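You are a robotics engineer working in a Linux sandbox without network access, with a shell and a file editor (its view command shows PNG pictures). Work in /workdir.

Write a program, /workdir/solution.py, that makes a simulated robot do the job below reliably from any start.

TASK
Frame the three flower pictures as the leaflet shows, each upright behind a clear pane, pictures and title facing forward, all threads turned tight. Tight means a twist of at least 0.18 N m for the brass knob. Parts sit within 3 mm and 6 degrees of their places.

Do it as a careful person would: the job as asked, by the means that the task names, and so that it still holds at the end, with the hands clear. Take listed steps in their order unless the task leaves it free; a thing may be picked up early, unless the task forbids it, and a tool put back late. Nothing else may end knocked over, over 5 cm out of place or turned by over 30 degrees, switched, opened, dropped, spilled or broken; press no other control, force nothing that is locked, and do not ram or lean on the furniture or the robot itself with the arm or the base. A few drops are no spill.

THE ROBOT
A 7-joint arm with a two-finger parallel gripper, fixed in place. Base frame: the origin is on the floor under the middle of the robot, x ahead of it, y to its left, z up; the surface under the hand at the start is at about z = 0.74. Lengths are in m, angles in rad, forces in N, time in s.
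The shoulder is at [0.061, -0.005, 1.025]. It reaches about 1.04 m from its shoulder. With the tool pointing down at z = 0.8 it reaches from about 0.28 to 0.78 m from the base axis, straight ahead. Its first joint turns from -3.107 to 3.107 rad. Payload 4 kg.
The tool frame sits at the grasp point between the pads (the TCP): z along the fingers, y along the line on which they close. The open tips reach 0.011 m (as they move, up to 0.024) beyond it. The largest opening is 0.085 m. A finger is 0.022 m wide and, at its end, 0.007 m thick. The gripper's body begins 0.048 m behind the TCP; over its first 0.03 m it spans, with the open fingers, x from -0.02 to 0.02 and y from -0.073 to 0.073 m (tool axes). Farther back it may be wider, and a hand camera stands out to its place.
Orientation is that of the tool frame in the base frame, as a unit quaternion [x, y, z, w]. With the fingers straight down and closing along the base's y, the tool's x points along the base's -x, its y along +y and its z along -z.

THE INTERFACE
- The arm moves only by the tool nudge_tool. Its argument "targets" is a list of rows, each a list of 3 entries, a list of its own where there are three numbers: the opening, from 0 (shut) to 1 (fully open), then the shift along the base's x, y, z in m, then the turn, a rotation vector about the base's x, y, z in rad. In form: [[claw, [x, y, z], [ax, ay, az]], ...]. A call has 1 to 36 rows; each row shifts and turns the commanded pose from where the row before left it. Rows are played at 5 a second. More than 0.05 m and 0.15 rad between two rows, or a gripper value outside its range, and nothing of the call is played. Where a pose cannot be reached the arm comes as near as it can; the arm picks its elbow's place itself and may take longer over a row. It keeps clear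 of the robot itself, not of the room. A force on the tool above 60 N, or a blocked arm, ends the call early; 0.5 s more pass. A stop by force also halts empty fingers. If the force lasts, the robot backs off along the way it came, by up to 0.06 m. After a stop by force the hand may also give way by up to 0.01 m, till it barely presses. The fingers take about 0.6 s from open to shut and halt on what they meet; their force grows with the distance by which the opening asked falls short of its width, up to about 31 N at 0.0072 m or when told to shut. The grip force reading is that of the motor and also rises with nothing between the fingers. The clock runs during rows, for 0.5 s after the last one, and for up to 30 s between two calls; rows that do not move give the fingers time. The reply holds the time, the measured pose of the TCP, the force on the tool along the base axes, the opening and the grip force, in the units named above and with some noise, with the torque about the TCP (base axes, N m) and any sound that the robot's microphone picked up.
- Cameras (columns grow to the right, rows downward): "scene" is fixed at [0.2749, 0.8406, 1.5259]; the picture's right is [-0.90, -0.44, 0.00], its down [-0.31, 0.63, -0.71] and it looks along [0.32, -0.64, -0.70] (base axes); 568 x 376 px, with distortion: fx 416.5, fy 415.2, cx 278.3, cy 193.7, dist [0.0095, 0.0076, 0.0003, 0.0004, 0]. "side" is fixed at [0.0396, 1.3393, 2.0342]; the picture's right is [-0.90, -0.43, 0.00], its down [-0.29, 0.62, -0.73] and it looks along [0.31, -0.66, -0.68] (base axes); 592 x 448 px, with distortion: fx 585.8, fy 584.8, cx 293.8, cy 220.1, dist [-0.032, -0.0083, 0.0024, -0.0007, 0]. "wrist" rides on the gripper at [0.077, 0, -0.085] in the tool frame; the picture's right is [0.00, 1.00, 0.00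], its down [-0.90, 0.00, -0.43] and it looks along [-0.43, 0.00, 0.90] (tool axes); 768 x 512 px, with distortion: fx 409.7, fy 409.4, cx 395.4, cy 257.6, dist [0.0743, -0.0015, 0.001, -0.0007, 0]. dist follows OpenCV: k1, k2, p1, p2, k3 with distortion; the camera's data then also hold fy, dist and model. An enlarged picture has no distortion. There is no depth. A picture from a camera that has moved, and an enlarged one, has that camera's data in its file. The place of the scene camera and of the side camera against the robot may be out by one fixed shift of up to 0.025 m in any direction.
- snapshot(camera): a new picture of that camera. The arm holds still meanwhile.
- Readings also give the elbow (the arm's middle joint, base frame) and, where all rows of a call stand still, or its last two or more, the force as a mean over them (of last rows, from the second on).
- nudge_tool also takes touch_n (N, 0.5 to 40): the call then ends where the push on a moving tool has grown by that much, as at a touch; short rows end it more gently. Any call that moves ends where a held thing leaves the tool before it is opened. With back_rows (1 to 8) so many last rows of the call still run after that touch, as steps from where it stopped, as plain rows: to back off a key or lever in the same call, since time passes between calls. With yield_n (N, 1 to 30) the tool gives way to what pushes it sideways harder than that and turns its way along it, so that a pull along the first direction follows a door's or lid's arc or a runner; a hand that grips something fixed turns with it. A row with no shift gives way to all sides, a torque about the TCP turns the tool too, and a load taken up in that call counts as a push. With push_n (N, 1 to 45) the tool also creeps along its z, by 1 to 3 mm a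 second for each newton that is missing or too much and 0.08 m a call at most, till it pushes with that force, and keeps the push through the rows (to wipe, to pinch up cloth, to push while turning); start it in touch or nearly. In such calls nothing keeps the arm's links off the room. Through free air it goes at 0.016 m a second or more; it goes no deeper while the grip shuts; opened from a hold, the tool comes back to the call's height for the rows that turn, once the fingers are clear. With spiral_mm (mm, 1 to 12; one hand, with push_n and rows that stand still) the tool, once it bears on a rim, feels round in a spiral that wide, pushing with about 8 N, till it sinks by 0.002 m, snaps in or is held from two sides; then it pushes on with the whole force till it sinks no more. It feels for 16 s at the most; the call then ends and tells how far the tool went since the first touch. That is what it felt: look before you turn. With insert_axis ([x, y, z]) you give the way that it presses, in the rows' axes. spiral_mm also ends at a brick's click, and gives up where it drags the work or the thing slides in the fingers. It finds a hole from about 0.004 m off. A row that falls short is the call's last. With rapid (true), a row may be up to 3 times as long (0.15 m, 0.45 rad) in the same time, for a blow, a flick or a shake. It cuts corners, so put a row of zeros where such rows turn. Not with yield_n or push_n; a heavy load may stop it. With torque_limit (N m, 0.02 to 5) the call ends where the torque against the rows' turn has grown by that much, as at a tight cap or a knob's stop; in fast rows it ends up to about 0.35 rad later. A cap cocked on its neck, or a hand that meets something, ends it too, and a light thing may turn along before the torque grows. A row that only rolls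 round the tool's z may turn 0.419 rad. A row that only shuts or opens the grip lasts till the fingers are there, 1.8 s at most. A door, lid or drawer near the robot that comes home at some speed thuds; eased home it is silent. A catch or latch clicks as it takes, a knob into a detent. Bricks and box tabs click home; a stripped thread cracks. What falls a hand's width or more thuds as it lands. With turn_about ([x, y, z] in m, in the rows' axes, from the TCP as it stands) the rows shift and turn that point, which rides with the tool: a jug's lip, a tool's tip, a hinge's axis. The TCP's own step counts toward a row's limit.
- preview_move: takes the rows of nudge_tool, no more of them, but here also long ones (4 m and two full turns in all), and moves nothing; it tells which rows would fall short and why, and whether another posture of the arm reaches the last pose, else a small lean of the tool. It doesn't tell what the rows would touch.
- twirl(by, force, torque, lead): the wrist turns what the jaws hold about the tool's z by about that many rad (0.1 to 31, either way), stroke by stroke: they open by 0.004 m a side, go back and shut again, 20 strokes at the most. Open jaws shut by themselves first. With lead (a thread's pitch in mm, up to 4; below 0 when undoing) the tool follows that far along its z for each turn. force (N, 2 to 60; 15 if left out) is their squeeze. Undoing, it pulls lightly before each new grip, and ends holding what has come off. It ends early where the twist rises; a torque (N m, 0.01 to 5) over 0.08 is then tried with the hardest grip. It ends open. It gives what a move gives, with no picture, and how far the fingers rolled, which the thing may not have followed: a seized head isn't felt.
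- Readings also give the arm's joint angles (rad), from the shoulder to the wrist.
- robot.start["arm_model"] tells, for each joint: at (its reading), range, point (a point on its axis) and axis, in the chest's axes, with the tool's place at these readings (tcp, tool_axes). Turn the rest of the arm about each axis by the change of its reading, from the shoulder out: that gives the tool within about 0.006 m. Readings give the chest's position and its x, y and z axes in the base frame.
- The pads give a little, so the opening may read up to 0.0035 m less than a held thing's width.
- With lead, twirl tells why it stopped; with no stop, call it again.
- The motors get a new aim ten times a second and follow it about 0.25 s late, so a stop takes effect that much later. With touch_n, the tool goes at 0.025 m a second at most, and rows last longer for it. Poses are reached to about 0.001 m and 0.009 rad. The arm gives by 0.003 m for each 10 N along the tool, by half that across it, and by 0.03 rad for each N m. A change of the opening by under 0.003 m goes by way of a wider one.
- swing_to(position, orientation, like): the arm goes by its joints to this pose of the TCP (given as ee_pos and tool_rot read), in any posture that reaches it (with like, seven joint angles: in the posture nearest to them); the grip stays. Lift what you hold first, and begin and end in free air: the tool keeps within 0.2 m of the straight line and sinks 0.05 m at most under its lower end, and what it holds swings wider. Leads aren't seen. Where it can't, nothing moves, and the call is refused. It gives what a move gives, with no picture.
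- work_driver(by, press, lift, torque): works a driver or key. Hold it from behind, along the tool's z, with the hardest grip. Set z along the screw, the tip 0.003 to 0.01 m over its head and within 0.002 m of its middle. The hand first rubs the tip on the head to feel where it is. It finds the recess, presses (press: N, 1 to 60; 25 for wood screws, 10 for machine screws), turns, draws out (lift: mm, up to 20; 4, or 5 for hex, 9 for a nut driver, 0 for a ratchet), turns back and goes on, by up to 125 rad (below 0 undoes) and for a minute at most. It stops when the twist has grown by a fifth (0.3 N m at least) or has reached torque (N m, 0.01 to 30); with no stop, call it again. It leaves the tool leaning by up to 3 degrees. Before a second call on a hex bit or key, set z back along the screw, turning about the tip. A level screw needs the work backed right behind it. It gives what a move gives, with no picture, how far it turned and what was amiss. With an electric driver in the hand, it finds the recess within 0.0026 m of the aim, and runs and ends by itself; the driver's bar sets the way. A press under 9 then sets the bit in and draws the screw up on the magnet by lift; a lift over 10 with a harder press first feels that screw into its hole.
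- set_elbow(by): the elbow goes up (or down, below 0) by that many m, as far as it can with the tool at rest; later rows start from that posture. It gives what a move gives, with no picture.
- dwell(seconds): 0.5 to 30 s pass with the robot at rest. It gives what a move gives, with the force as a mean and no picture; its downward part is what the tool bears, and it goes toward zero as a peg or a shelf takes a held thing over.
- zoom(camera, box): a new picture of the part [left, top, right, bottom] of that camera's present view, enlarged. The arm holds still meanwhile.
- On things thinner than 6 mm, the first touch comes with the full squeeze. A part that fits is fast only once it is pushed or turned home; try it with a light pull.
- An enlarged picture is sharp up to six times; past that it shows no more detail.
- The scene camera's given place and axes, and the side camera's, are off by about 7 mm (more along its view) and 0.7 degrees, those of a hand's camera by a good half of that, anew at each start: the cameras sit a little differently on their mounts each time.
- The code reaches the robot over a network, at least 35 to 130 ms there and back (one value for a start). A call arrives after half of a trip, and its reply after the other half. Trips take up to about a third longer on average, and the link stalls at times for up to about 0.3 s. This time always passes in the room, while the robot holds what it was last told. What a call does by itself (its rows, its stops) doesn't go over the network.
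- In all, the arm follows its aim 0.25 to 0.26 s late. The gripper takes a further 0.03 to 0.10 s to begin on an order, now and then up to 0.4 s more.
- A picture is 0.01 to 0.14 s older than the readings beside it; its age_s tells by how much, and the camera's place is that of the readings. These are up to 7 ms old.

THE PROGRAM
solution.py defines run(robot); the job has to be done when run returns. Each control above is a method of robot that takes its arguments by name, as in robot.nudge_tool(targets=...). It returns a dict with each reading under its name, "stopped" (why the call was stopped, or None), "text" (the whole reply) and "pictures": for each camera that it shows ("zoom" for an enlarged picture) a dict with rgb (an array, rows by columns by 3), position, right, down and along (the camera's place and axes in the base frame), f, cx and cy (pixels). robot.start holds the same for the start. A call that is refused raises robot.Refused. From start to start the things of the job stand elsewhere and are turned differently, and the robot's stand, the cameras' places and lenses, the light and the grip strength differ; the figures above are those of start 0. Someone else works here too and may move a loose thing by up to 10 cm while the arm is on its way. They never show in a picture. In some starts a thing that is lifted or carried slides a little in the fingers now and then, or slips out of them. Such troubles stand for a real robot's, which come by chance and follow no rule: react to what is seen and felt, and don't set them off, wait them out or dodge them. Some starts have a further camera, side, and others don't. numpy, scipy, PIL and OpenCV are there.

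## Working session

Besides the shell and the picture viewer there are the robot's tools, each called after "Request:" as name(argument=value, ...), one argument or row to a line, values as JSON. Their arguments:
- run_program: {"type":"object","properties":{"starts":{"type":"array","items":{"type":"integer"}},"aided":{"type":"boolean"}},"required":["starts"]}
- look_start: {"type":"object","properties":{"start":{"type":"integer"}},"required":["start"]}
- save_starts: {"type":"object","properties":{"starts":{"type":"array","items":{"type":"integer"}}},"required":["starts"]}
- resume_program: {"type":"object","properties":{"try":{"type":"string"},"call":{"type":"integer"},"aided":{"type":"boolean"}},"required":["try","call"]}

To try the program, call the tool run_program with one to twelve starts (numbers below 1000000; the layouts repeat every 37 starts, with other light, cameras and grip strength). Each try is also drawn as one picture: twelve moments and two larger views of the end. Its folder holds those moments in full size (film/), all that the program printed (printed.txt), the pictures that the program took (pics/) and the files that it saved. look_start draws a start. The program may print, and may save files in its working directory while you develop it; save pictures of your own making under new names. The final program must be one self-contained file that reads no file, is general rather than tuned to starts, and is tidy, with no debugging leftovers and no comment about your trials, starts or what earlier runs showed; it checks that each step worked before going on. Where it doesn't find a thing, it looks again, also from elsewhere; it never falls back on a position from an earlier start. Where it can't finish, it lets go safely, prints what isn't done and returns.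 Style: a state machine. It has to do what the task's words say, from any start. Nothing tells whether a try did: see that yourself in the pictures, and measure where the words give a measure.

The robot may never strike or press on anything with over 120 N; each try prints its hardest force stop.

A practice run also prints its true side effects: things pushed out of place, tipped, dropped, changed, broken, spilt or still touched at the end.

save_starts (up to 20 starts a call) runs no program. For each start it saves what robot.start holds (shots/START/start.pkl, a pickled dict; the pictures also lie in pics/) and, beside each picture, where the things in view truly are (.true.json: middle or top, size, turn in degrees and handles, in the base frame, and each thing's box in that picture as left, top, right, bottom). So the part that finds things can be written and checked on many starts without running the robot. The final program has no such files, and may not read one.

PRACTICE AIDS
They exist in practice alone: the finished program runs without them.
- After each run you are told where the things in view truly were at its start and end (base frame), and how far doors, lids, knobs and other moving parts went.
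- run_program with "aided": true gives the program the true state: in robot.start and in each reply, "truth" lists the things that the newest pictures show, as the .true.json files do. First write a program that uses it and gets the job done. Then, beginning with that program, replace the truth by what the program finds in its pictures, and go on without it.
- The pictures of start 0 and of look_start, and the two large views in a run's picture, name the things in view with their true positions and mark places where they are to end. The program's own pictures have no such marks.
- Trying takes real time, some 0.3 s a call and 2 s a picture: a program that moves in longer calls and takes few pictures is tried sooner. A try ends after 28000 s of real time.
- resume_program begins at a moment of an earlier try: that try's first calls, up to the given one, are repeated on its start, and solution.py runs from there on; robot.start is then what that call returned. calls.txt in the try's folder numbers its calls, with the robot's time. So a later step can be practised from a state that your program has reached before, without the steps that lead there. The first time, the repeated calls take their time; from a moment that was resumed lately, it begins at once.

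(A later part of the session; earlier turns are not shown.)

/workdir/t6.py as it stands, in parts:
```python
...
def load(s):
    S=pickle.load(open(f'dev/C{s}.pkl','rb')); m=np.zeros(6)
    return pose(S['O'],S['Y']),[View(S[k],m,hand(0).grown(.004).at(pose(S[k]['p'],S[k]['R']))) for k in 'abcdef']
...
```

```bash
cd /workdir && cat src/c_vision.py && cat t6.py && cat dev/base.py
```

```text
# ---------------------------------------------------------------------------------- pictures

class View:
    """A picture with its camera. Views of one camera share the array with its mounting error."""

    def __init__(self, picture, mount, blocked=NO_BOXES):
        self.rgb = np.asarray(picture["rgb"])
        self.log = cv2.GaussianBlur(np.log(self.rgb.astype(np.float32) + 12), (0, 0), 0.7)
        self.given = pose(picture["position"], np.column_stack([picture[k] for k in ("right", "down", "along")]))
        self.focal = np.array([picture["f"], picture.get("fy", picture["f"])])
        self.centre = np.array([picture["cx"], picture["cy"]])
        self.dist = picture.get("dist", np.zeros(5))
        self.size = np.array(self.rgb.shape[1::-1])
        self.mount = mount
        self.blocked = blocked

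    @property
    def pose(self):
        return self.given @ twist(self.mount)

    @property
    def eye(self):
        return self.pose[:3, 3]

    def pixels(self, local):
        """Where points given in the camera's frame show."""
        x, y = np.clip(local[:, :2] / np.maximum(local[:, 2:], 1e-3), -2, 2).T
        k1, k2, p1, p2, k3 = self.dist
        r = x * x + y * y
        scale = 1 + r * (k1 + r * (k2 + r * k3))
        return self.centre + self.focal * np.c_[x * scale + 2 * p1 * x * y + p2 * (r + 2 * x * x),
                                                y * scale + 2 * p2 * x * y + p1 * (r + 2 * y * y)]

    def project(self, points):
        return self.pixels(apply(inverse(self.pose), points))

    def inside(self, pixels, border=4):
        return np.all((pixels > border) & (pixels < self.size - 1 - border), axis=1)

    def sees(self, points, boxes=NO_BOXES):
        seen = self.inside(self.project(points)) & ((points - self.eye) @ self.pose[:3, 2] > 0.02)
        seen[seen] = ~(self.blocked + boxes).hide(self.eye, points[seen])
        return seen

    def cover(self, boxes):
        """The mask of the pixels that the boxes cover."""
        mask = np.zeros(self.rgb.shape[:2], np.uint8)
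        for corners in boxes.corners():
            local = apply(inverse(self.pose), corners)
            if local[:, 2].min() > 0.005:
                cv2.fillConvexPoly(mask, cv2.convexHull(np.round(self.pixels(local)).astype(np.int32)), 1)
        return mask > 0

    def sample(self, image, pixels):
        grid = pixels.astype(np.float32)
        return cv2.remap(image, grid[..., 0], grid[..., 1], cv2.INTER_LINEAR, borderMode=cv2.BORDER_REPLICATE)

    def edges_near(self, pixels, normals, reach):
        """For each pixel, how far along its normal the best edge lies, and how strong it is."""
        steps = np.arange(-np.ceil(reach) - 1, np.ceil(reach) + 1.1, 0.5)
        across = pixels[:, None] + steps[:, None] * normals[:, None]
        along = (normals[:, ::-1] * (1, -1))[:, None]
        profile = sum(self.sample(self.log, across + k * along) for k in range(-2, 3)) / 5
        slope = profile[:, 2:] - profile[:, :-2]
        grey = slope.mean(2, keepdims=True)
        strength = np.linalg.norm(grey + 2 * (slope - grey), axis=2)
        before, here, after = strength[:, :-2], strength[:, 1:-1], strength[:, 2:]
        merit = ((here > before) & (here >= after)) * here * np.exp(-(steps[2:-2] / reach) ** 2)
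        best = (np.arange(len(pixels)), merit.argmax(1))
        before, here, after = before[best], here[best], after[best]
        offset = steps[2:-2][best[1]] + 0.25 * (before - after) / np.minimum(before - 2 * here + after, -1e-6)
        return offset, here * (merit[best] > 0)


def visible_outline(view, outline, where, boxes):
    """The outline's points that the view shows, with their normals in the picture and their size of a pixel."""
    points, tangents = apply(where, outline[:, :3]), outline[:, 3:6] @ where[:3, :3].T
    side = np.cross(tangents, unit(points - view.eye))
    points = points + outline[:, 6:] * unit(side)
    seen = view.sees(points, boxes) & (np.linalg.norm(side, axis=1) > 0.12)
    points, tangents = points[seen], tangents[seen]
    pixels = view.project(points)
    normals = unit(view.project(points + 1e-4 * tangents) - pixels)[:, ::-1] * (1, -1)
    return points, pixels, normals, (points - view.eye) @ view.pose[:3, 2] / view.focal[0]


def fit_outline(shape, start, views, spread, reaches, others=NO_BOXES, frame=None, mount_spread=0.0):
    """Moves a shape till its outline lies on the edges in the views.

    spread: how far it may be from start, as three shifts and three turns in frame (its own if
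    left out). reaches: how far edges are looked for, in m, round by round. With mount_spread the
    mounting error of the views' camera is fitted too. Gives the pose and the share of the visible
    outline that lies on an edge.
    """
    frame = start if frame is None else frame
    mount = views[0].mount
    scale = np.r_[spread, np.broadcast_to(mount_spread, 6)]
    state, first_mount, share = np.zeros(12), mount.copy(), 0.0

    def placed():
        return frame @ twist(state[:6] * scale[:6]) @ inverse(frame) @ start

    for reach in reaches:
        where = placed()
        boxes = others + shape.solid.grown(-0.0004).at(where)
        rows, misses, limits, found = [], [], [], []
        for view in views:
            points, pixels, normals, size = visible_outline(view, shape.outline, where, boxes)
            if len(points) < 4:
                continue
            offset, strength = view.edges_near(pixels, normals, max(2.0, reach / np.median(size)))
            slope = np.column_stack([np.sum((view.project(points + 1e-5 * axis) - pixels) * normals, 1)
                                     for axis in (X, Y, Z)]) * size[:, None] / 1e-5
            row = []
            for origin, sign in ((frame, 1), (view.pose, -1)):
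                row += [sign * slope @ origin[:3, :3], sign * np.cross(points - origin[:3, 3], slope) @ origin[:3, :3]]
            rows.append(np.hstack(row) * scale)
            misses.append(offset * size)
            limits.append(np.maximum(size, 0.0005))
            found.append(strength > 0.035)
        if not rows:
            return where, 0.0
        rows, misses, limits, found = np.vstack(rows), np.hstack(misses), np.hstack(limits), np.hstack(found)
        step = np.zeros(12)
        for softness in np.geomspace(reach, reach / 4, 6):
            left = misses - rows @ step
            weight = found / (1 + (left / np.maximum(softness, 0.4 * limits)) ** 2) ** 2 / (2 * limits) ** 2
            step = np.linalg.solve(rows.T @ (rows * weight[:, None]) + np.eye(12), rows.T @ (weight * misses) - state)
        state += step
        mount[:] = first_mount + state[6:] * scale[6:]
        share = float(np.mean(found & (np.abs(misses - rows @ step) < 1.2 * limits)))
    return placed(), share


import sys,pickle; sys.path.insert(0,'dev')
exec(open('src/a_geometry.py').read()); exec(open('src/c_vision.py').read())
from scipy.optimize import least_squares
np.set_printoptions(precision=2,suppress=True,linewidth=200)
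def hand(w):
    e=np.sqrt(0.05715**2-(w/2-0.005)**2)-0.0321; h=w/2; b=[]
    for s in (-1,1): b+=[(-.011,.011,s*h,s*(h+.0075),e-.038,e),(-.009,.009,s*h,s*(h+.0155),e-.04,e-.005),(-.02,.02,s*(h+.001),s*(h+.034),e-.07,e-.036)]
    return Boxes.spanning(*b,(-.02,.02,-.065,.065,-.1,-.04))
@dataclass
class Shape: outline:object; solid:object
D=dict(footu0=-.0495,footu1=.0335,footv=.169,footz=.0195,rib0=.0153,rib1=.0195,ribv=.16,ribz=.025,slot0=-.044,slot1=-.032,slotv=.04,slotz=.026,rodr=.003,rodv=.144,pinv=.048,
 b0=-.2297,b1=.1097,bv=.4097,bz=-.0003,stu=.008,stv=.045,stz=.014,plu=.008,plv=.04,plz=.008,tip=.158,tipr=.002,pin=.08)
def parts(d):
    g=type('o',(),d)
    o=dict(foot=rectangle(g.footu0,g.footu1,-g.footv,g.footv,g.footz),
     ribs=np.vstack([rectangle(s*g.rib0,s*g.rib1,-g.ribv,g.ribv,g.ribz) for s in(-1,1)]),
     slot=rectangle(g.slot0,g.slot1,-g.slotv,g.slotv,g.slotz),
     rods=np.vstack([cylinder(0,s*g.rodv,.03,.15,g.rodr) for s in(-1,1)]+[cylinder(0,s*g.pinv,.03,.07,g.rodr) for s in(-1,1)]),
     tips=np.vstack([circle(np.array([0,s*g.rodv,g.tip]),g.tipr,8) for s in(-1,1)]+[circle(np.array([0,s*g.pinv,g.pin]),g.tipr,8) for s in(-1,1)]),
     board=rectangle(g.b0,g.b1,-g.bv,g.bv,g.bz,.01),
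     stands=np.vstack([rectangle(u-g.stu,u+g.stu,v-g.stv,v+g.stv,g.stz) for u,v in((-.18,.27),(-.07,.34),(.04,.26),(-.04,-.29),(.015,-.29),(.07,-.29))]),
     plate=rectangle(-.18-g.plu,-.18+g.plu,.1-g.plv,.1+g.plv,g.plz))
    return o
solid=Boxes.spanning((-.049,.033,-.169,.169,0,.019),*[(u-.0015,u+.0015,v-.04,v+.04,0,.112) for u,v in((-.18,.27),(-.07,.34),(.04,.26))])
def load(s):
    S=pickle.load(open(f'dev/C{s}.pkl','rb')); m=np.zeros(6)
    return pose(S['O'],S['Y']),[View(S[k],m,hand(0).grown(.004).at(pose(S[k]['p'],S[k]['R']))) for k in 'abcdef']
def draw(v,sh,F,sc=1,others=NO_BOXES):
    im=cv2.resize(v.rgb,None,fx=sc,fy=sc,interpolation=cv2.INTER_CUBIC)
    for u in visible_outline(v,sh.outline,F,others+sh.solid.grown(-.0004).at(F))[1]: cv2.circle(im,tuple(np.round(((u+.5)*sc-.5)*16).astype(int)),12,(0,255,0),-1,cv2.LINE_AA,4)
    return im
if __name__=='__main__':
  data=[]
  o=parts(D); coarse=Shape(np.vstack([o['foot'],o['board'],o['rods']]),solid)
  for s in (1,3,5,16):
    T,V=load(s); F,q=fit_outline(coarse,T,V,[.003]*3+[.001,.001,.005],[.012,.008,.006,.004,.003,.002,.0015,.001,.001],mount_spread=[.004]*3+[.005]*3)
    print(s,q,(inverse(T)@F)[:3,3]*1e3,turn_between(T,F)*1e3,V[0].mount*1e3); data.append((T,F,V))
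  pickle.dump([(T,F,V[0].mount) for T,F,V in data],open('dev/fit1.pkl','wb'))
  T,F,V=data[1]; al=Shape(np.vstack(list(o.values())),solid)
  cv2.imwrite('pics/m.png',np.vstack([draw(V[1],al,F,3)[300:900,600:2300],draw(V[4],al,F,3)[200:1000,600:2300]])[...,::-1])
import numpy as np, cv2, pickle
from scipy.spatial.transform import Rotation as Rot
def unit(v):
    v=np.asarray(v,float); return v/np.linalg.norm(v)
def frame(z,y):
    z=unit(z); y=np.asarray(y,float); y=unit(y-z*(y@z)); return np.column_stack([np.cross(y,z),y,z])
def rot(v): return Rot.from_rotvec(np.asarray(v,float)).as_matrix()
CAM=np.array([0.077,0,-0.085]); ALONG=unit([-0.4309,0,0.9024])
class Arm:
    def __init__(s,robot):
        s.robot=robot; s.take(robot.start); s.claw=min(1,robot.start['opening']/0.085); s.cp=s.p.copy(); s.cR=s.R.copy()
    def take(s,r):
        s.last=r; s.p=np.array(r['ee_pos']); s.R=Rot.from_quat(r['tool_rot']).as_matrix(); s.F=np.array(r['wrist_force']); return r
    def rows(s,p,R,claw,step=0.04,turn=0.14):
        d=np.asarray(p)-s.cp; w=Rot.from_matrix(R@s.cR.T).as_rotvec()
        n=int(max(1,np.ceil(np.linalg.norm(d)/step),np.ceil(np.linalg.norm(w)/turn)))
        return [[claw,list(map(float,d/n)),list(map(float,w/n))]]*n
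    def go(s,p=None,R=None,claw=None,step=0.04,turn=0.14,hold=0,**kw):
        p=s.cp if p is None else np.asarray(p,float); R=s.cR if R is None else R
        if claw is not None: s.claw=claw
        rows=s.rows(p,R,s.claw,step,turn)+[[s.claw,[0,0,0],[0,0,0]]]*hold
        for i in range(0,len(rows),36):
            r=s.take(s.robot.nudge_tool(targets=rows[i:i+36],**kw))
            if r['stopped']: break
        if r['stopped'] or kw.get('push_n') or kw.get('yield_n'):
            s.cp=s.p.copy(); s.cR=s.R.copy()
            if r['stopped']: print('STOP',r['stopped'])
        else: s.cp=p.copy(); s.cR=R.copy()
        return r
    def show(s,tag=''):
        r=s.last
        print(tag,'t',r['time'],'p',s.p,'err mm',np.round((s.p-s.cp)*1e3,1),'rerr',np.round(Rot.from_matrix(s.R@s.cR.T).as_rotvec(),4),'F',r['wrist_force'],'T',r['torque'],'op',r['opening'],r['grasp_force'],'q',r['joint angles'],r['stopped'], r.get('sound'))
    def snap(s,cam='wrist'):
        return s.robot.snapshot(camera=cam)['pictures'][cam]
    def look(s,target,dist,R):
        p=np.asarray(target)-R@ALONG*dist-R@CAM
        s.go(p,R); s.show('look')
        return s.snap()
DOWN=frame([0,0,-1],[0,1,0])
class Kin:
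    def __init__(s,start):
        m=start['arm_model']; s.at=np.array(m['at']); s.lo,s.hi=np.array(m['range']).T
        o=np.array(start['chest position']); A=np.array(start['chest axes']).T
        s.pt=np.array(m['point'])@A.T+o; s.ax=np.array([unit(A@a) for a in m['axis']])
        s.tcp=A@np.array(m['tcp'])+o; s.R0=A@np.array(m['tool_axes']).T
        s.K=[np.array([[0,-z,y],[z,0,-x],[-y,x,0]]) for x,y,z in s.ax]
    def fk(s,q):
        R=np.eye(3); t=np.zeros(3); P=np.empty((7,3)); A=np.empty((7,3))
        for i in range(7):
            P[i]=R@s.pt[i]+t; A[i]=R@s.ax[i]; d=q[i]-s.at[i]; K=s.K[i]
            R=R@(np.eye(3)+np.sin(d)*K+(1-np.cos(d))*K@K); t=P[i]-R@s.pt[i]
        return R@s.tcp+t,R@s.R0,P,A
    def solve(s,p,R,q,it=60):
        q=np.array(q,float); mid=(s.lo+s.hi)/2; half=(s.hi-s.lo)/2
        for k in range(it):
            pp,RR,P,A=s.fk(q); e=np.r_[p-pp,0.3*cv2.Rodrigues(R@RR.T)[0].ravel()]
            J=np.vstack([np.cross(A,pp-P).T,0.3*A.T]); Ji=J.T@np.linalg.inv(J@J.T+1e-4*np.eye(6))
            g=-((q-mid)/half)**7; g[2]-=0.5*q[2]
            dq=Ji@e+(np.eye(7)-Ji@J)@g*(0.5 if k<it-10 else 0)
            q=np.clip(q+dq*min(1,0.4/(np.abs(dq).max()+1e-9)),s.lo,s.hi)
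        return q,np.linalg.norm(e)
    def best(s,p,R):
        out=[]; az=np.arctan2(p[1],p[0]-0.06)
        for q7 in (-2.5,0,2.5):
            for q6 in (1.2,-1):
                q,e=s.solve(np.asarray(p),R,[az,0.6,0,1.5,0,q6,q7])
                if e<1e-3: out.append((np.sum((2*(q-(s.lo+s.hi)/2)/(s.hi-s.lo))**8)+q[2]**2+0.1*q[4]**2,q))
        return min(out,key=lambda x:x[0])[1] if out else None
def swing(a,kin,p,R):
    q=kin.best(p,R)
    r=a.take(a.robot.swing_to(position=list(map(float,p)),orientation=list(map(float,Rot.from_matrix(R).as_quat())),like=list(map(float,q))))
    a.cp=np.array(p,float); a.cR=R.copy(); print('want',np.round(q,2)); a.show('swing')
def pitch(t): return rot([0,-np.radians(t),0])
def yaw(t): return rot([0,0,np.radians(t)])
def project(pic,P):
    d=np.atleast_2d(P)-pic['position']; x=d@pic['right']; y=d@pic['down']; z=d@pic['along']
    x=x/z; y=y/z
    if 'dist' in pic:
        k1,k2,p1,p2,k3=pic['dist']; r=x*x+y*y; g=1+k1*r+k2*r*r+k3*r**3
        x,y=x*g+2*p1*x*y+p2*(r+2*x*x),y*g+p1*(r+2*y*y)+2*p2*x*y
    return np.c_[pic['f']*x+pic['cx'],pic.get('fy',pic['f'])*y+pic['cy']]
def zoomat(a,pic,P,w,cam='wrist'):
    c=project(pic,P)[0]; H,W=pic['rgb'].shape[:2]; h=w*H/W
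    x=np.clip(c[0]-w/2,0,W-w); y=np.clip(c[1]-h/2,0,H-h)
    return a.robot.zoom(camera=cam,box=[int(x),int(y),int(x+w),int(y+h)])['pictures']['zoom']
def settle(a,p,R,claw=None):
    p=np.asarray(p,float)
    a.go(p,R,claw=claw,hold=2)
    for i in range(3):
        e=np.linalg.norm(p-a.p); w=np.linalg.norm(Rot.from_matrix(R@a.R.T).as_rotvec())
        if e<0.0004 and w<0.003: break
        if e>0.004: print('SHORT',a.last['text'][:300].replace('\n',' | '))
        a.cp=a.p.copy(); a.cR=a.R.copy(); a.go(p,R,hold=2)
```

View /workdir/start0/pics/000_scene.png

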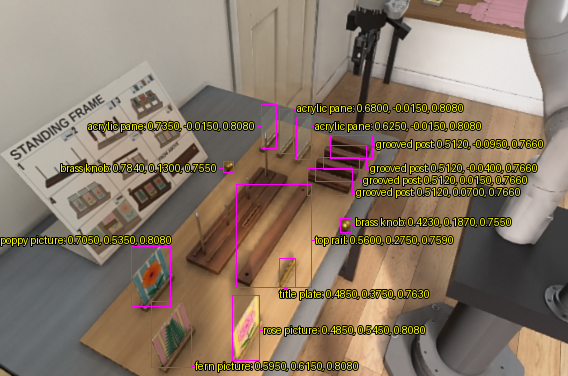

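```bash
cd /workdir && cat t5.py && cat > t7.py <<'E'
import pickle,json,numpy as np
np.set_printoptions(precision=3,suppress=True,linewidth=200)
for s in (1,3,5,16):
    S=pickle.load(open(f'dev/C{s}.pkl','rb'))
    print(s,S['O'],list(S.keys()))
    for k in 'abcdef': print('  ',k,np.array(S[k]['p']),np.array(S[k]['q']))
st=pickle.load(open('shots/0/start.pkl','rb'))
print(st['arm_model'])
print(json.load(open('shots/0/pics/'+sorted(__import__('os').listdir('shots/0/pics'))[2])))
E
python t7.py; ls shots/0/pics; ls runs runs/006_*
```

```text
import sys,json; sys.path.insert(0,'dev')
from geo import *
def truth(s):
    T=[x for c in ('scene','side','wrist') for x in json.load(open(f'shots/{s}/pics/000_{c}.true.json'))['things']]
    t=[x for x in T if x['name']=='title plate'][0]
    Y=yaw(t['yaw']+90); return np.array(t['centre'])+Y@np.array([0.18,-0.10,-0.011]),Y
def ortho(c,O,Y,z,res=0.004):
    U,V=np.meshgrid(np.arange(0.34,-0.34,-res),np.arange(0.56,-0.56,-res),indexing='ij'); P=O+np.c_[U.ravel(),V.ravel(),np.full(U.size,z)]@Y.T
    u=project(c,P).astype(np.float32).reshape(*U.shape,2); return cv2.remap(c['rgb'],u[...,0],u[...,1],cv2.INTER_LINEAR)
if __name__=='__main__':
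  ims=[];f=[]
  for s in range(20):
    st=pickle.load(open(f'shots/{s}/start.pkl','rb')); O,Y=truth(s); im=ortho(st['pictures']['scene'],O,Y,-0.008); im[45,::3]=(255,0,0); ims.append(im)
    L=np.log(im.astype(np.float32)+8); y=L[...,0]-L[...,2]; m=L[...,0]+L[...,2]-2*L[...,1]
    f.append(np.dstack([np.clip(m*400+128,0,255),np.clip(y*200+50,0,255),np.clip(y*200+50,0,255)]).astype(np.uint8))
  save('pics/m.png',np.vstack([np.hstack(ims[i*5:i*5+5]) for i in range(4)]+[np.hstack(f[2:7])]))
1 [ 0.559 -0.17   0.752] ['O', 'Y', 'truth', 'start', 'a', 'b', 'c', 'd', 'e', 'f']
   a [ 0.319 -0.283  1.042] [-0.843 -0.089  0.012  2.056 -0.04   0.74   0.091]
   b [ 0.495 -0.107  1.042] [-0.426  0.148 -0.435  1.826  0.468  0.913 -1.023]
   c [0.632 0.033 1.039] [-0.105  0.44  -0.478  1.475  0.621  1.012 -1.388]
   d [ 0.443 -0.212  0.953] [-1.883  1.225 -1.632  2.002  0.738  0.714  0.661]
   e [ 0.452 -0.161  0.935] [-1.559  0.52  -0.934  2.534  0.552 -0.471  0.298]
   f [ 0.471 -0.241  0.956] [ 0.134  0.674  1.145  1.569 -0.634  1.307 -1.087]
3 [0.665 0.275 0.752] ['O', 'Y', 'truth', 'start', 'a', 'b', 'c', 'd', 'e', 'f', 'h1', 'h1w', 'h2', 'h2w', 'h3', 'h3w']
   a [0.574 0.025 1.042] [ 0.075  0.22   0.019  1.719  0.028  0.77  -0.073]
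   b [0.575 0.277 1.041] [ 0.623  0.419  0.     1.433  0.311  0.949 -0.759]
   c [0.571 0.472 1.037] [ 0.84   0.674 -0.014  1.021  0.278  1.061 -0.97 ]
   d [0.62  0.159 0.953] [-0.775  1.155 -1.377  1.562  0.452  0.75   0.962]
   e [0.528 0.275 0.909] [ 0.717  0.66  -0.302  2.204 -1.138 -1.052  0.408]
   f [0.654 0.167 0.959] [ 0.073  0.867 -0.531  0.892 -2.742 -1.463  1.269]
5 [0.715 0.225 0.752] ['O', 'Y', 'truth', 'start', 'a', 'b', 'c', 'd', 'e', 'f']
   a [ 0.625 -0.025  1.042] [-0.075  0.33  -0.012  1.564 -0.038  0.812  0.084]
   b [0.625 0.225 1.041] [ 0.499  0.456  0.035  1.374  0.223  0.932 -0.569]
   c [0.624 0.423 1.039] [ 0.731  0.679  0.023  1.005  0.19   1.038 -0.815]
   d [0.665 0.111 0.95 ] [-0.764  1.204 -1.356  1.36   0.419  0.904  1.089]
   e [0.581 0.225 0.91 ] [ 0.599  0.641 -0.166  2.222 -0.895 -0.925  0.325]
   f [0.705 0.113 0.958] [ 0.021  0.995 -0.567  0.628 -2.681 -1.595  1.4  ]
16 [0.565 0.275 0.752] ['O', 'Y', 'truth', 'start', 'a', 'b', 'c', 'd', 'e', 'f']
   a [0.474 0.024 1.043] [ 0.346 -0.021  0.26   1.99   0.061  0.738 -0.124]
   b [0.474 0.274 1.043] [ 0.749  0.241 -0.026  1.686  0.387  0.932 -0.965]
   c [0.478 0.475 1.037] [ 0.951  0.538 -0.058  1.267  0.38   1.007 -1.18 ]
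   d [0.512 0.159 0.952] [-0.965  1.114 -1.491  1.937  0.593  0.59   0.756]
   e [0.473 0.219 0.931] [-0.421  0.614 -1.016  2.529 -0.281 -0.733  0.74 ]
   f [0.554 0.162 0.956] [-0.124  0.705 -0.819  1.358 -2.623 -1.295  1.033]
{'at': [0.17226, 0.52657, 0.76603, 1.44269, -0.36792, 1.31929, -2.52462], 'range': [[-3.05433, 3.05433], [-2.19911, 2.19911], [-3.05433, 3.05433], [0.03491, 2.53073], [-3.05433, 3.05433], [-2.04204, 2.04204], [-3.05433, 3.05433]], 'point': [[0.06, 0.0, -0.1284], [0.0609, -0.0053, 0.0], [0.1662, 0.0066, 0.1819], [0.2733, 0.0299, 0.3616], [0.4409, -0.0817, 0.3075], [0.5247, -0.141, 0.2811], [0.5248, -0.1408, 0.1137]], 'axis': [[0.0, 0.0, 1.0], [-0.1715, 0.9852, 0.0], [-0.4951, -0.0862, -0.8646], [0.4669, 0.8128, -0.3484], [-0.79, 0.5604, 0.2488], [0.5786, 0.8156, 0.0], [-0.0001, 0.0, 1.0]], 'slides': [False, False, False, False, False, False, False], 'tcp': [0.5249, -0.1408, -0.0284], 'tool_axes': [[-1.0, 0.0, -0.0001], [0.0, 1.0, 0.0], [0.0001, 0.0, -1.0]]}
{'time_s': 0.0, 'things': [{'name': 'grooved post', 'centre': [0.512, 0.07, 0.766], 'size': [0.022, 0.028, 0.114], 'yaw': -90.0, 'tilt': 90, 'foot_top_z': [0.752, 0.78], 'box': [307, 168, 352, 195]}, {'name': 'grooved post', 'centre': [0.512, 0.015, 0.766], 'size': [0.022, 0.028, 0.114], 'yaw': -90.0, 'tilt': 90, 'foot_top_z': [0.752, 0.78], 'box': [315, 157, 359, 181]}, {'name': 'grooved post', 'centre': [0.512, -0.04, 0.766], 'size': [0.022, 0.028, 0.114], 'yaw': -90.0, 'tilt': 90, 'foot_top_z': [0.752, 0.78], 'box': [323, 145, 366, 169]}, {'name': 'grooved post', 'centre': [0.512, -0.095, 0.766], 'size': [0.022, 0.028, 0.114], 'yaw': -90.0, 'tilt': 90, 'foot_top_z': [0.752, 0.78], 'box': [330, 135, 372, 158]}, {'name': 'fern picture', 'centre': [0.595, 0.615, 0.808], 'size': [0.081, 0.003, 0.112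], 'yaw': -90.0, 'tilt': 0, 'foot_top_z': [0.752, 0.864], 'box': [151, 301, 191, 367]}, {'name': 'acrylic pane', 'centre': [0.625, -0.015, 0.808], 'size': [0.081, 0.003, 0.112], 'yaw': -90.0, 'tilt': 0, 'foot_top_z': [0.752, 0.864], 'box': [296, 116, 311, 159]}, {'name': 'rose picture', 'centre': [0.485, 0.545, 0.808], 'size': [0.081, 0.003, 0.112], 'yaw': -90.0, 'tilt': 0, 'foot_top_z': [0.752, 0.864], 'box': [232, 295, 259, 360]}, {'name': 'acrylic pane', 'centre': [0.68, -0.015, 0.808], 'size': [0.081, 0.003, 0.112], 'yaw': -90.0, 'tilt': 0, 'foot_top_z': [0.752, 0.864], 'box': [279, 109, 293, 153]}, {'name': 'poppy picture', 'centre': [0.705, 0.535, 0.808], 'size': [0.081, 0.003, 0.112], 'yaw': -90.0, 'tilt': 0, 'foot_top_z': [0.752, 0.864], 'box': [131, 246, 170, 306]}, {'name': 'acrylic pane', 'centre': [0.735, -0.015, 0.808], 'size': [0.081, 0.003, 0.112], 'yaw': -90.0, 'tilt': 0, 'foot_top_z': [0.752, 0.864], 'box': [261, 104, 276, 148]}, {'name': 'top rail', 'centre': [0.56, 0.275, 0.759], 'size': [0.324, 0.032, 0.014], 'yaw': -90.0, 'tilt': 0, 'foot_top_z': [0.752, 0.766], 'box': [236, 184, 311, 287]}, {'name': 'title plate', 'centre': [0.485, 0.375, 0.763], 'size': [0.07, 0.003, 0.022], 'yaw': -90.0, 'tilt': 0, 'foot_top_z': [0.752, 0.774], 'box': [279, 258, 295, 287]}, {'name': 'brass knob', 'centre': [0.423, 0.187, 0.755], 'size': [0.026, 0.026, 0.03], 'yaw': -68.0, 'tilt': 0, 'foot_top_z': [0.74, 0.77], 'box': [340, 218, 351, 232]}, {'name': 'brass knob', 'centre': [0.784, 0.13, 0.755], 'size': [0.026, 0.026, 0.03], 'yaw': -32.0, 'tilt': 0, 'foot_top_z': [0.74, 0.77], 'box': [223, 161, 233, 172]}]}
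000_scene.json
000_scene.png
000_scene.true.json
000_side.json
000_side.png
000_side.true.json
000_wrist.json
000_wrist.png
000_wrist.true.json
runs:
002_start0
003_start0
004_start0
005_start0
006_start1
006_start16
006_start3
006_start5

runs/006_start1:
S.pkl
calls.txt
film
film.png
pics
printed.txt
solution.py

runs/006_start16:
S.pkl
calls.txt
film
film.png
pics
printed.txt
solution.py

runs/006_start3:
S.pkl
calls.txt
film
film.png
pics
printed.txt
solution.py

runs/006_start5:
S.pkl
calls.txt
film
film.png
pics
printed.txt
solution.py
```

```bash
cd /workdir && cat runs/006_start3/calls.txt | head -30; ls runs/005_start0/pics runs/004_start0/pics; cat dev/mont.py; python - <<'E'
import json,numpy as np
for s in range(20):
    T=[x for c in ('scene','side','wrist') if __import__('os').path.exists(f'shots/{s}/pics/000_{c}.true.json') for x in json.load(open(f'shots/{s}/pics/000_{c}.true.json'))['things']]
    t=[x for x in T if x['name']=='title plate'][0]; a=np.radians(t['yaw']+90); Y=np.array([[np.cos(a),-np.sin(a),0],[np.sin(a),np.cos(a),0],[0,0,1]])
    O=np.array(t['centre'])+Y@[.18,-.1,-.011]
    sc=json.load(open(f'shots/{s}/pics/000_scene.json'))
    r=[x for x in T if x['name']=='top rail']; k={tuple(x['centre']) for x in T if x['name']=='brass knob'}
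    f=lambda c:np.round((np.array(c)-O)@Y,3).tolist()
    print(s,'shoulder',f([.06,0,1.025])[:2],'rail',[(f(x['centre']),x['yaw']-t['yaw'],x['tilt']) for x in r[:1]],'knobs',[f(c) for c in k],'scene',f(sc['position']))
E
```

```text
1 8.3 s swing_to
2 8.5 s preview_move
3 9.7 s nudge_tool
4 9.8 s snapshot
5 10.0 s preview_move
6 12.5 s nudge_tool
7 12.6 s snapshot
8 12.7 s preview_move
9 14.8 s nudge_tool
10 14.9 s snapshot
11 15.0 s preview_move
12 18.2 s nudge_tool
13 18.3 s snapshot
14 18.5 s preview_move
15 22.1 s nudge_tool
16 22.2 s snapshot
17 22.3 s preview_move
18 25.9 s nudge_tool
19 26.1 s snapshot
20 36.4 s swing_to
21 38.6 s nudge_tool
22 38.7 s zoom
23 38.9 s snapshot
24 44.4 s swing_to
25 46.0 s nudge_tool
26 46.1 s zoom
27 46.3 s snapshot
28 47.3 s swing_to
29 49.4 s nudge_tool
30 49.5 s zoom
runs/004_start0/pics:
000_scene.json
000_scene.png
000_side.json
000_side.png
000_wrist.json
000_wrist.png
006_wrist.json
006_wrist.png
007_zoom.json
007_zoom.png
012_wrist.json
012_wrist.png
013_zoom.json
013_zoom.png
016_wrist.json
016_wrist.png
017_zoom.json
017_zoom.png
021_wrist.json
021_wrist.png
022_zoom.json
022_zoom.png
023_zoom.json
023_zoom.png
027_wrist.json
027_wrist.png
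028_zoom.json
028_zoom.png
032_wrist.json
032_wrist.png
033_zoom.json
033_zoom.png

runs/005_start0/pics:
000_scene.json
000_scene.png
000_side.json
000_side.png
000_wrist.json
000_wrist.png
011_wrist.json
011_wrist.png
012_zoom.json
012_zoom.png
018_wrist.json
018_wrist.png
019_zoom.json
019_zoom.png
032_wrist.json
032_wrist.png
033_zoom.json
033_zoom.png
034_zoom.json
034_zoom.png
045_wrist.json
045_wrist.png
051_wrist.json
051_wrist.png
052_zoom.json
052_zoom.png
053_zoom.json
053_zoom.png
054_zoom.json
054_zoom.png
060_wrist.json
060_wrist.png
066_wrist.json
066_wrist.png
067_zoom.json
067_zoom.png
068_zoom.json
068_zoom.png
074_wrist.json
074_wrist.png
080_wrist.json
080_wrist.png
081_zoom.json
081_zoom.png
087_wrist.json
087_wrist.png
093_wrist.json
093_wrist.png
094_zoom.json
094_zoom.png
101_wrist.json
101_wrist.png
102_zoom.json
102_zoom.png
103_zoom.json
103_zoom.png
import sys
from PIL import Image, ImageDraw
# mont.py out cols scale files...
out,cols,sc=sys.argv[1],int(sys.argv[2]),float(sys.argv[3]); fs=sys.argv[4:]
ims=[Image.open(f).convert('RGB') for f in fs]
w=int(max(i.size[0] for i in ims)*sc); h=int(max(i.size[1] for i in ims)*sc)
W=Image.new('RGB',(w*cols,h*((len(ims)+cols-1)//cols)))
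for k,(m,f) in enumerate(zip(ims,fs)):
    m=m.resize((int(m.size[0]*sc),int(m.size[1]*sc)),Image.LANCZOS); ImageDraw.Draw(m).text((3,3),f.split('/')[-1],fill=(0,255,0))
    W.paste(m,((k%cols)*w,(k//cols)*h))
W.save(out)
0 shoulder [-0.605, -0.275] rail [([-0.105, 0.0, 0.007], 0.0, 0)] knobs [[-0.242, -0.088, 0.003], [0.119, -0.145, 0.003]] scene [-0.39, 0.566, 0.774]
1 shoulder [-0.473, -0.232] rail [([0.103, 0.034, 0.007], 12.0, 0)] knobs [[-0.146, -0.155, 0.015], [-0.251, -0.296, 0.003]] scene [-0.381, 0.621, 0.774]
2 shoulder [-0.505, -0.275] rail [([-0.135, 0.004, 0.007], 176.0, 0)] knobs [[0.081, -0.189, 0.015], [-0.257, 0.123, 0.003]] scene [-0.279, -0.635, 0.773]
3 shoulder [-0.605, -0.275] rail [([-0.105, 0.0, 0.007], 0.0, 0)] knobs [[-0.08, 0.219, 0.015], [-0.241, -0.363, 0.003]] scene [-0.533, 0.616, 0.683]
4 shoulder [-0.555, -0.325] rail [([-0.122, 0.143, 0.007], -4.0, 0)] knobs [[-0.107, -0.127, 0.015], [0.092, -0.022, 0.015]] scene [-0.6, 0.489, 0.758]
5 shoulder [-0.655, -0.225] rail [([-0.105, 0.0, 0.007], 0.0, 0)] knobs [[-0.198, 0.011, 0.015], [-0.015, -0.217, 0.015]] scene [-0.448, 0.483, 0.844]
6 shoulder [-0.505, -0.275] rail [([-0.105, 0.0, 0.007], 0.0, 0)] knobs [[0.124, -0.183, 0.003], [-0.253, 0.009, 0.003]] scene [-0.44, -0.679, 0.665]
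7 shoulder [-0.555, -0.325] rail [([0.074, 0.082, 0.007], -1.0, 0)] knobs [[-0.06, 0.214, 0.015], [-0.173, 0.166, 0.015]] scene [-0.515, 0.339, 0.917]
8 shoulder [-0.505, -0.275] rail [([-0.105, 0.0, 0.007], 0.0, 0)] knobs [[-0.181, -0.142, 0.015], [-0.013, -0.215, 0.015]] scene [-0.481, 0.382, 0.913]
9 shoulder [-0.555, -0.275] rail [([-0.105, 0.0, 0.007], 0.0, 0)] knobs [[-0.221, 0.219, 0.015], [-0.141, 0.234, 0.015]] scene [-0.295, -0.691, 0.708]
10 shoulder [-0.505, -0.225] rail [([-0.116, 0.1, 0.007], 175.0, 0)] knobs [[0.088, -0.04, 0.015], [-0.245, 0.014, 0.003]] scene [-0.376, -0.744, 0.644]
11 shoulder [-0.605, -0.275] rail [([0.069, -0.034, 0.007], 180.0, 0)] knobs [[-0.149, 0.182, 0.015], [-0.222, -0.138, 0.015]] scene [-0.475, 0.675, 1.17]
12 shoulder [-0.605, -0.225] rail [([0.104, 0.23, 0.007], 183.0, 0)] knobs [[-0.251, -0.373, 0.003], [-0.24, 0.31, 0.003]] scene [-0.511, 0.6, 0.699]
13 shoulder [-0.605, -0.275] rail [([-0.105, 0.0, 0.007], 0.0, 0)] knobs [[0.06, -0.204, 0.015], [-0.049, 0.225, 0.015]] scene [-0.295, 0.717, 0.651]
14 shoulder [-0.555, -0.225] rail [([-0.117, 0.052, 0.007], 6.0, 0)] knobs [[0.085, -0.057, 0.015], [-0.181, 0.197, 0.015]] scene [-0.496, -0.764, 1.108]
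15 shoulder [-0.605, -0.225] rail [([-0.237, 0.045, 0.005], 5.0, 19)] knobs [[0.083, -0.189, 0.015], [-0.197, -0.158, 0.015]] scene [-0.622, 0.726, 1.049]
16 shoulder [-0.505, -0.275] rail [([0.12, 0.026, 0.003], 1.0, 27)] knobs [[-0.175, 0.026, 0.015], [-0.084, 0.045, 0.015]] scene [-0.628, -0.942, 0.84]
17 shoulder [-0.505, -0.275] rail [([-0.105, 0.0, 0.007], 0.0, 0)] knobs [[-0.207, -0.107, 0.015], [-0.25, -0.223, 0.003]] scene [-0.622, 0.398, 0.754]
18 shoulder [-0.505, -0.225] rail [([-0.122, 0.155, 0.007], -4.0, 0)] knobs [[-0.124, -0.048, 0.015], [0.087, -0.216, 0.015]] scene [-0.624, 0.499, 1.158]
19 shoulder [-0.505, -0.325] rail [([-0.249, 0.143, -0.005], 1.0, 0)] knobs [[0.088, -0.068, 0.015], [-0.157, -0.126, 0.015]] scene [-0.299, -0.673, 0.73]
```

```bash
cd /workdir && python dev/mont.py pics/m.png 3 0.62 runs/005_start0/pics/{011_wrist,012_zoom,019_zoom,033_zoom,052_zoom,053_zoom,067_zoom,081_zoom,094_zoom,102_zoom,103_zoom,074_wrist}.png
```

```text
(no output)
```

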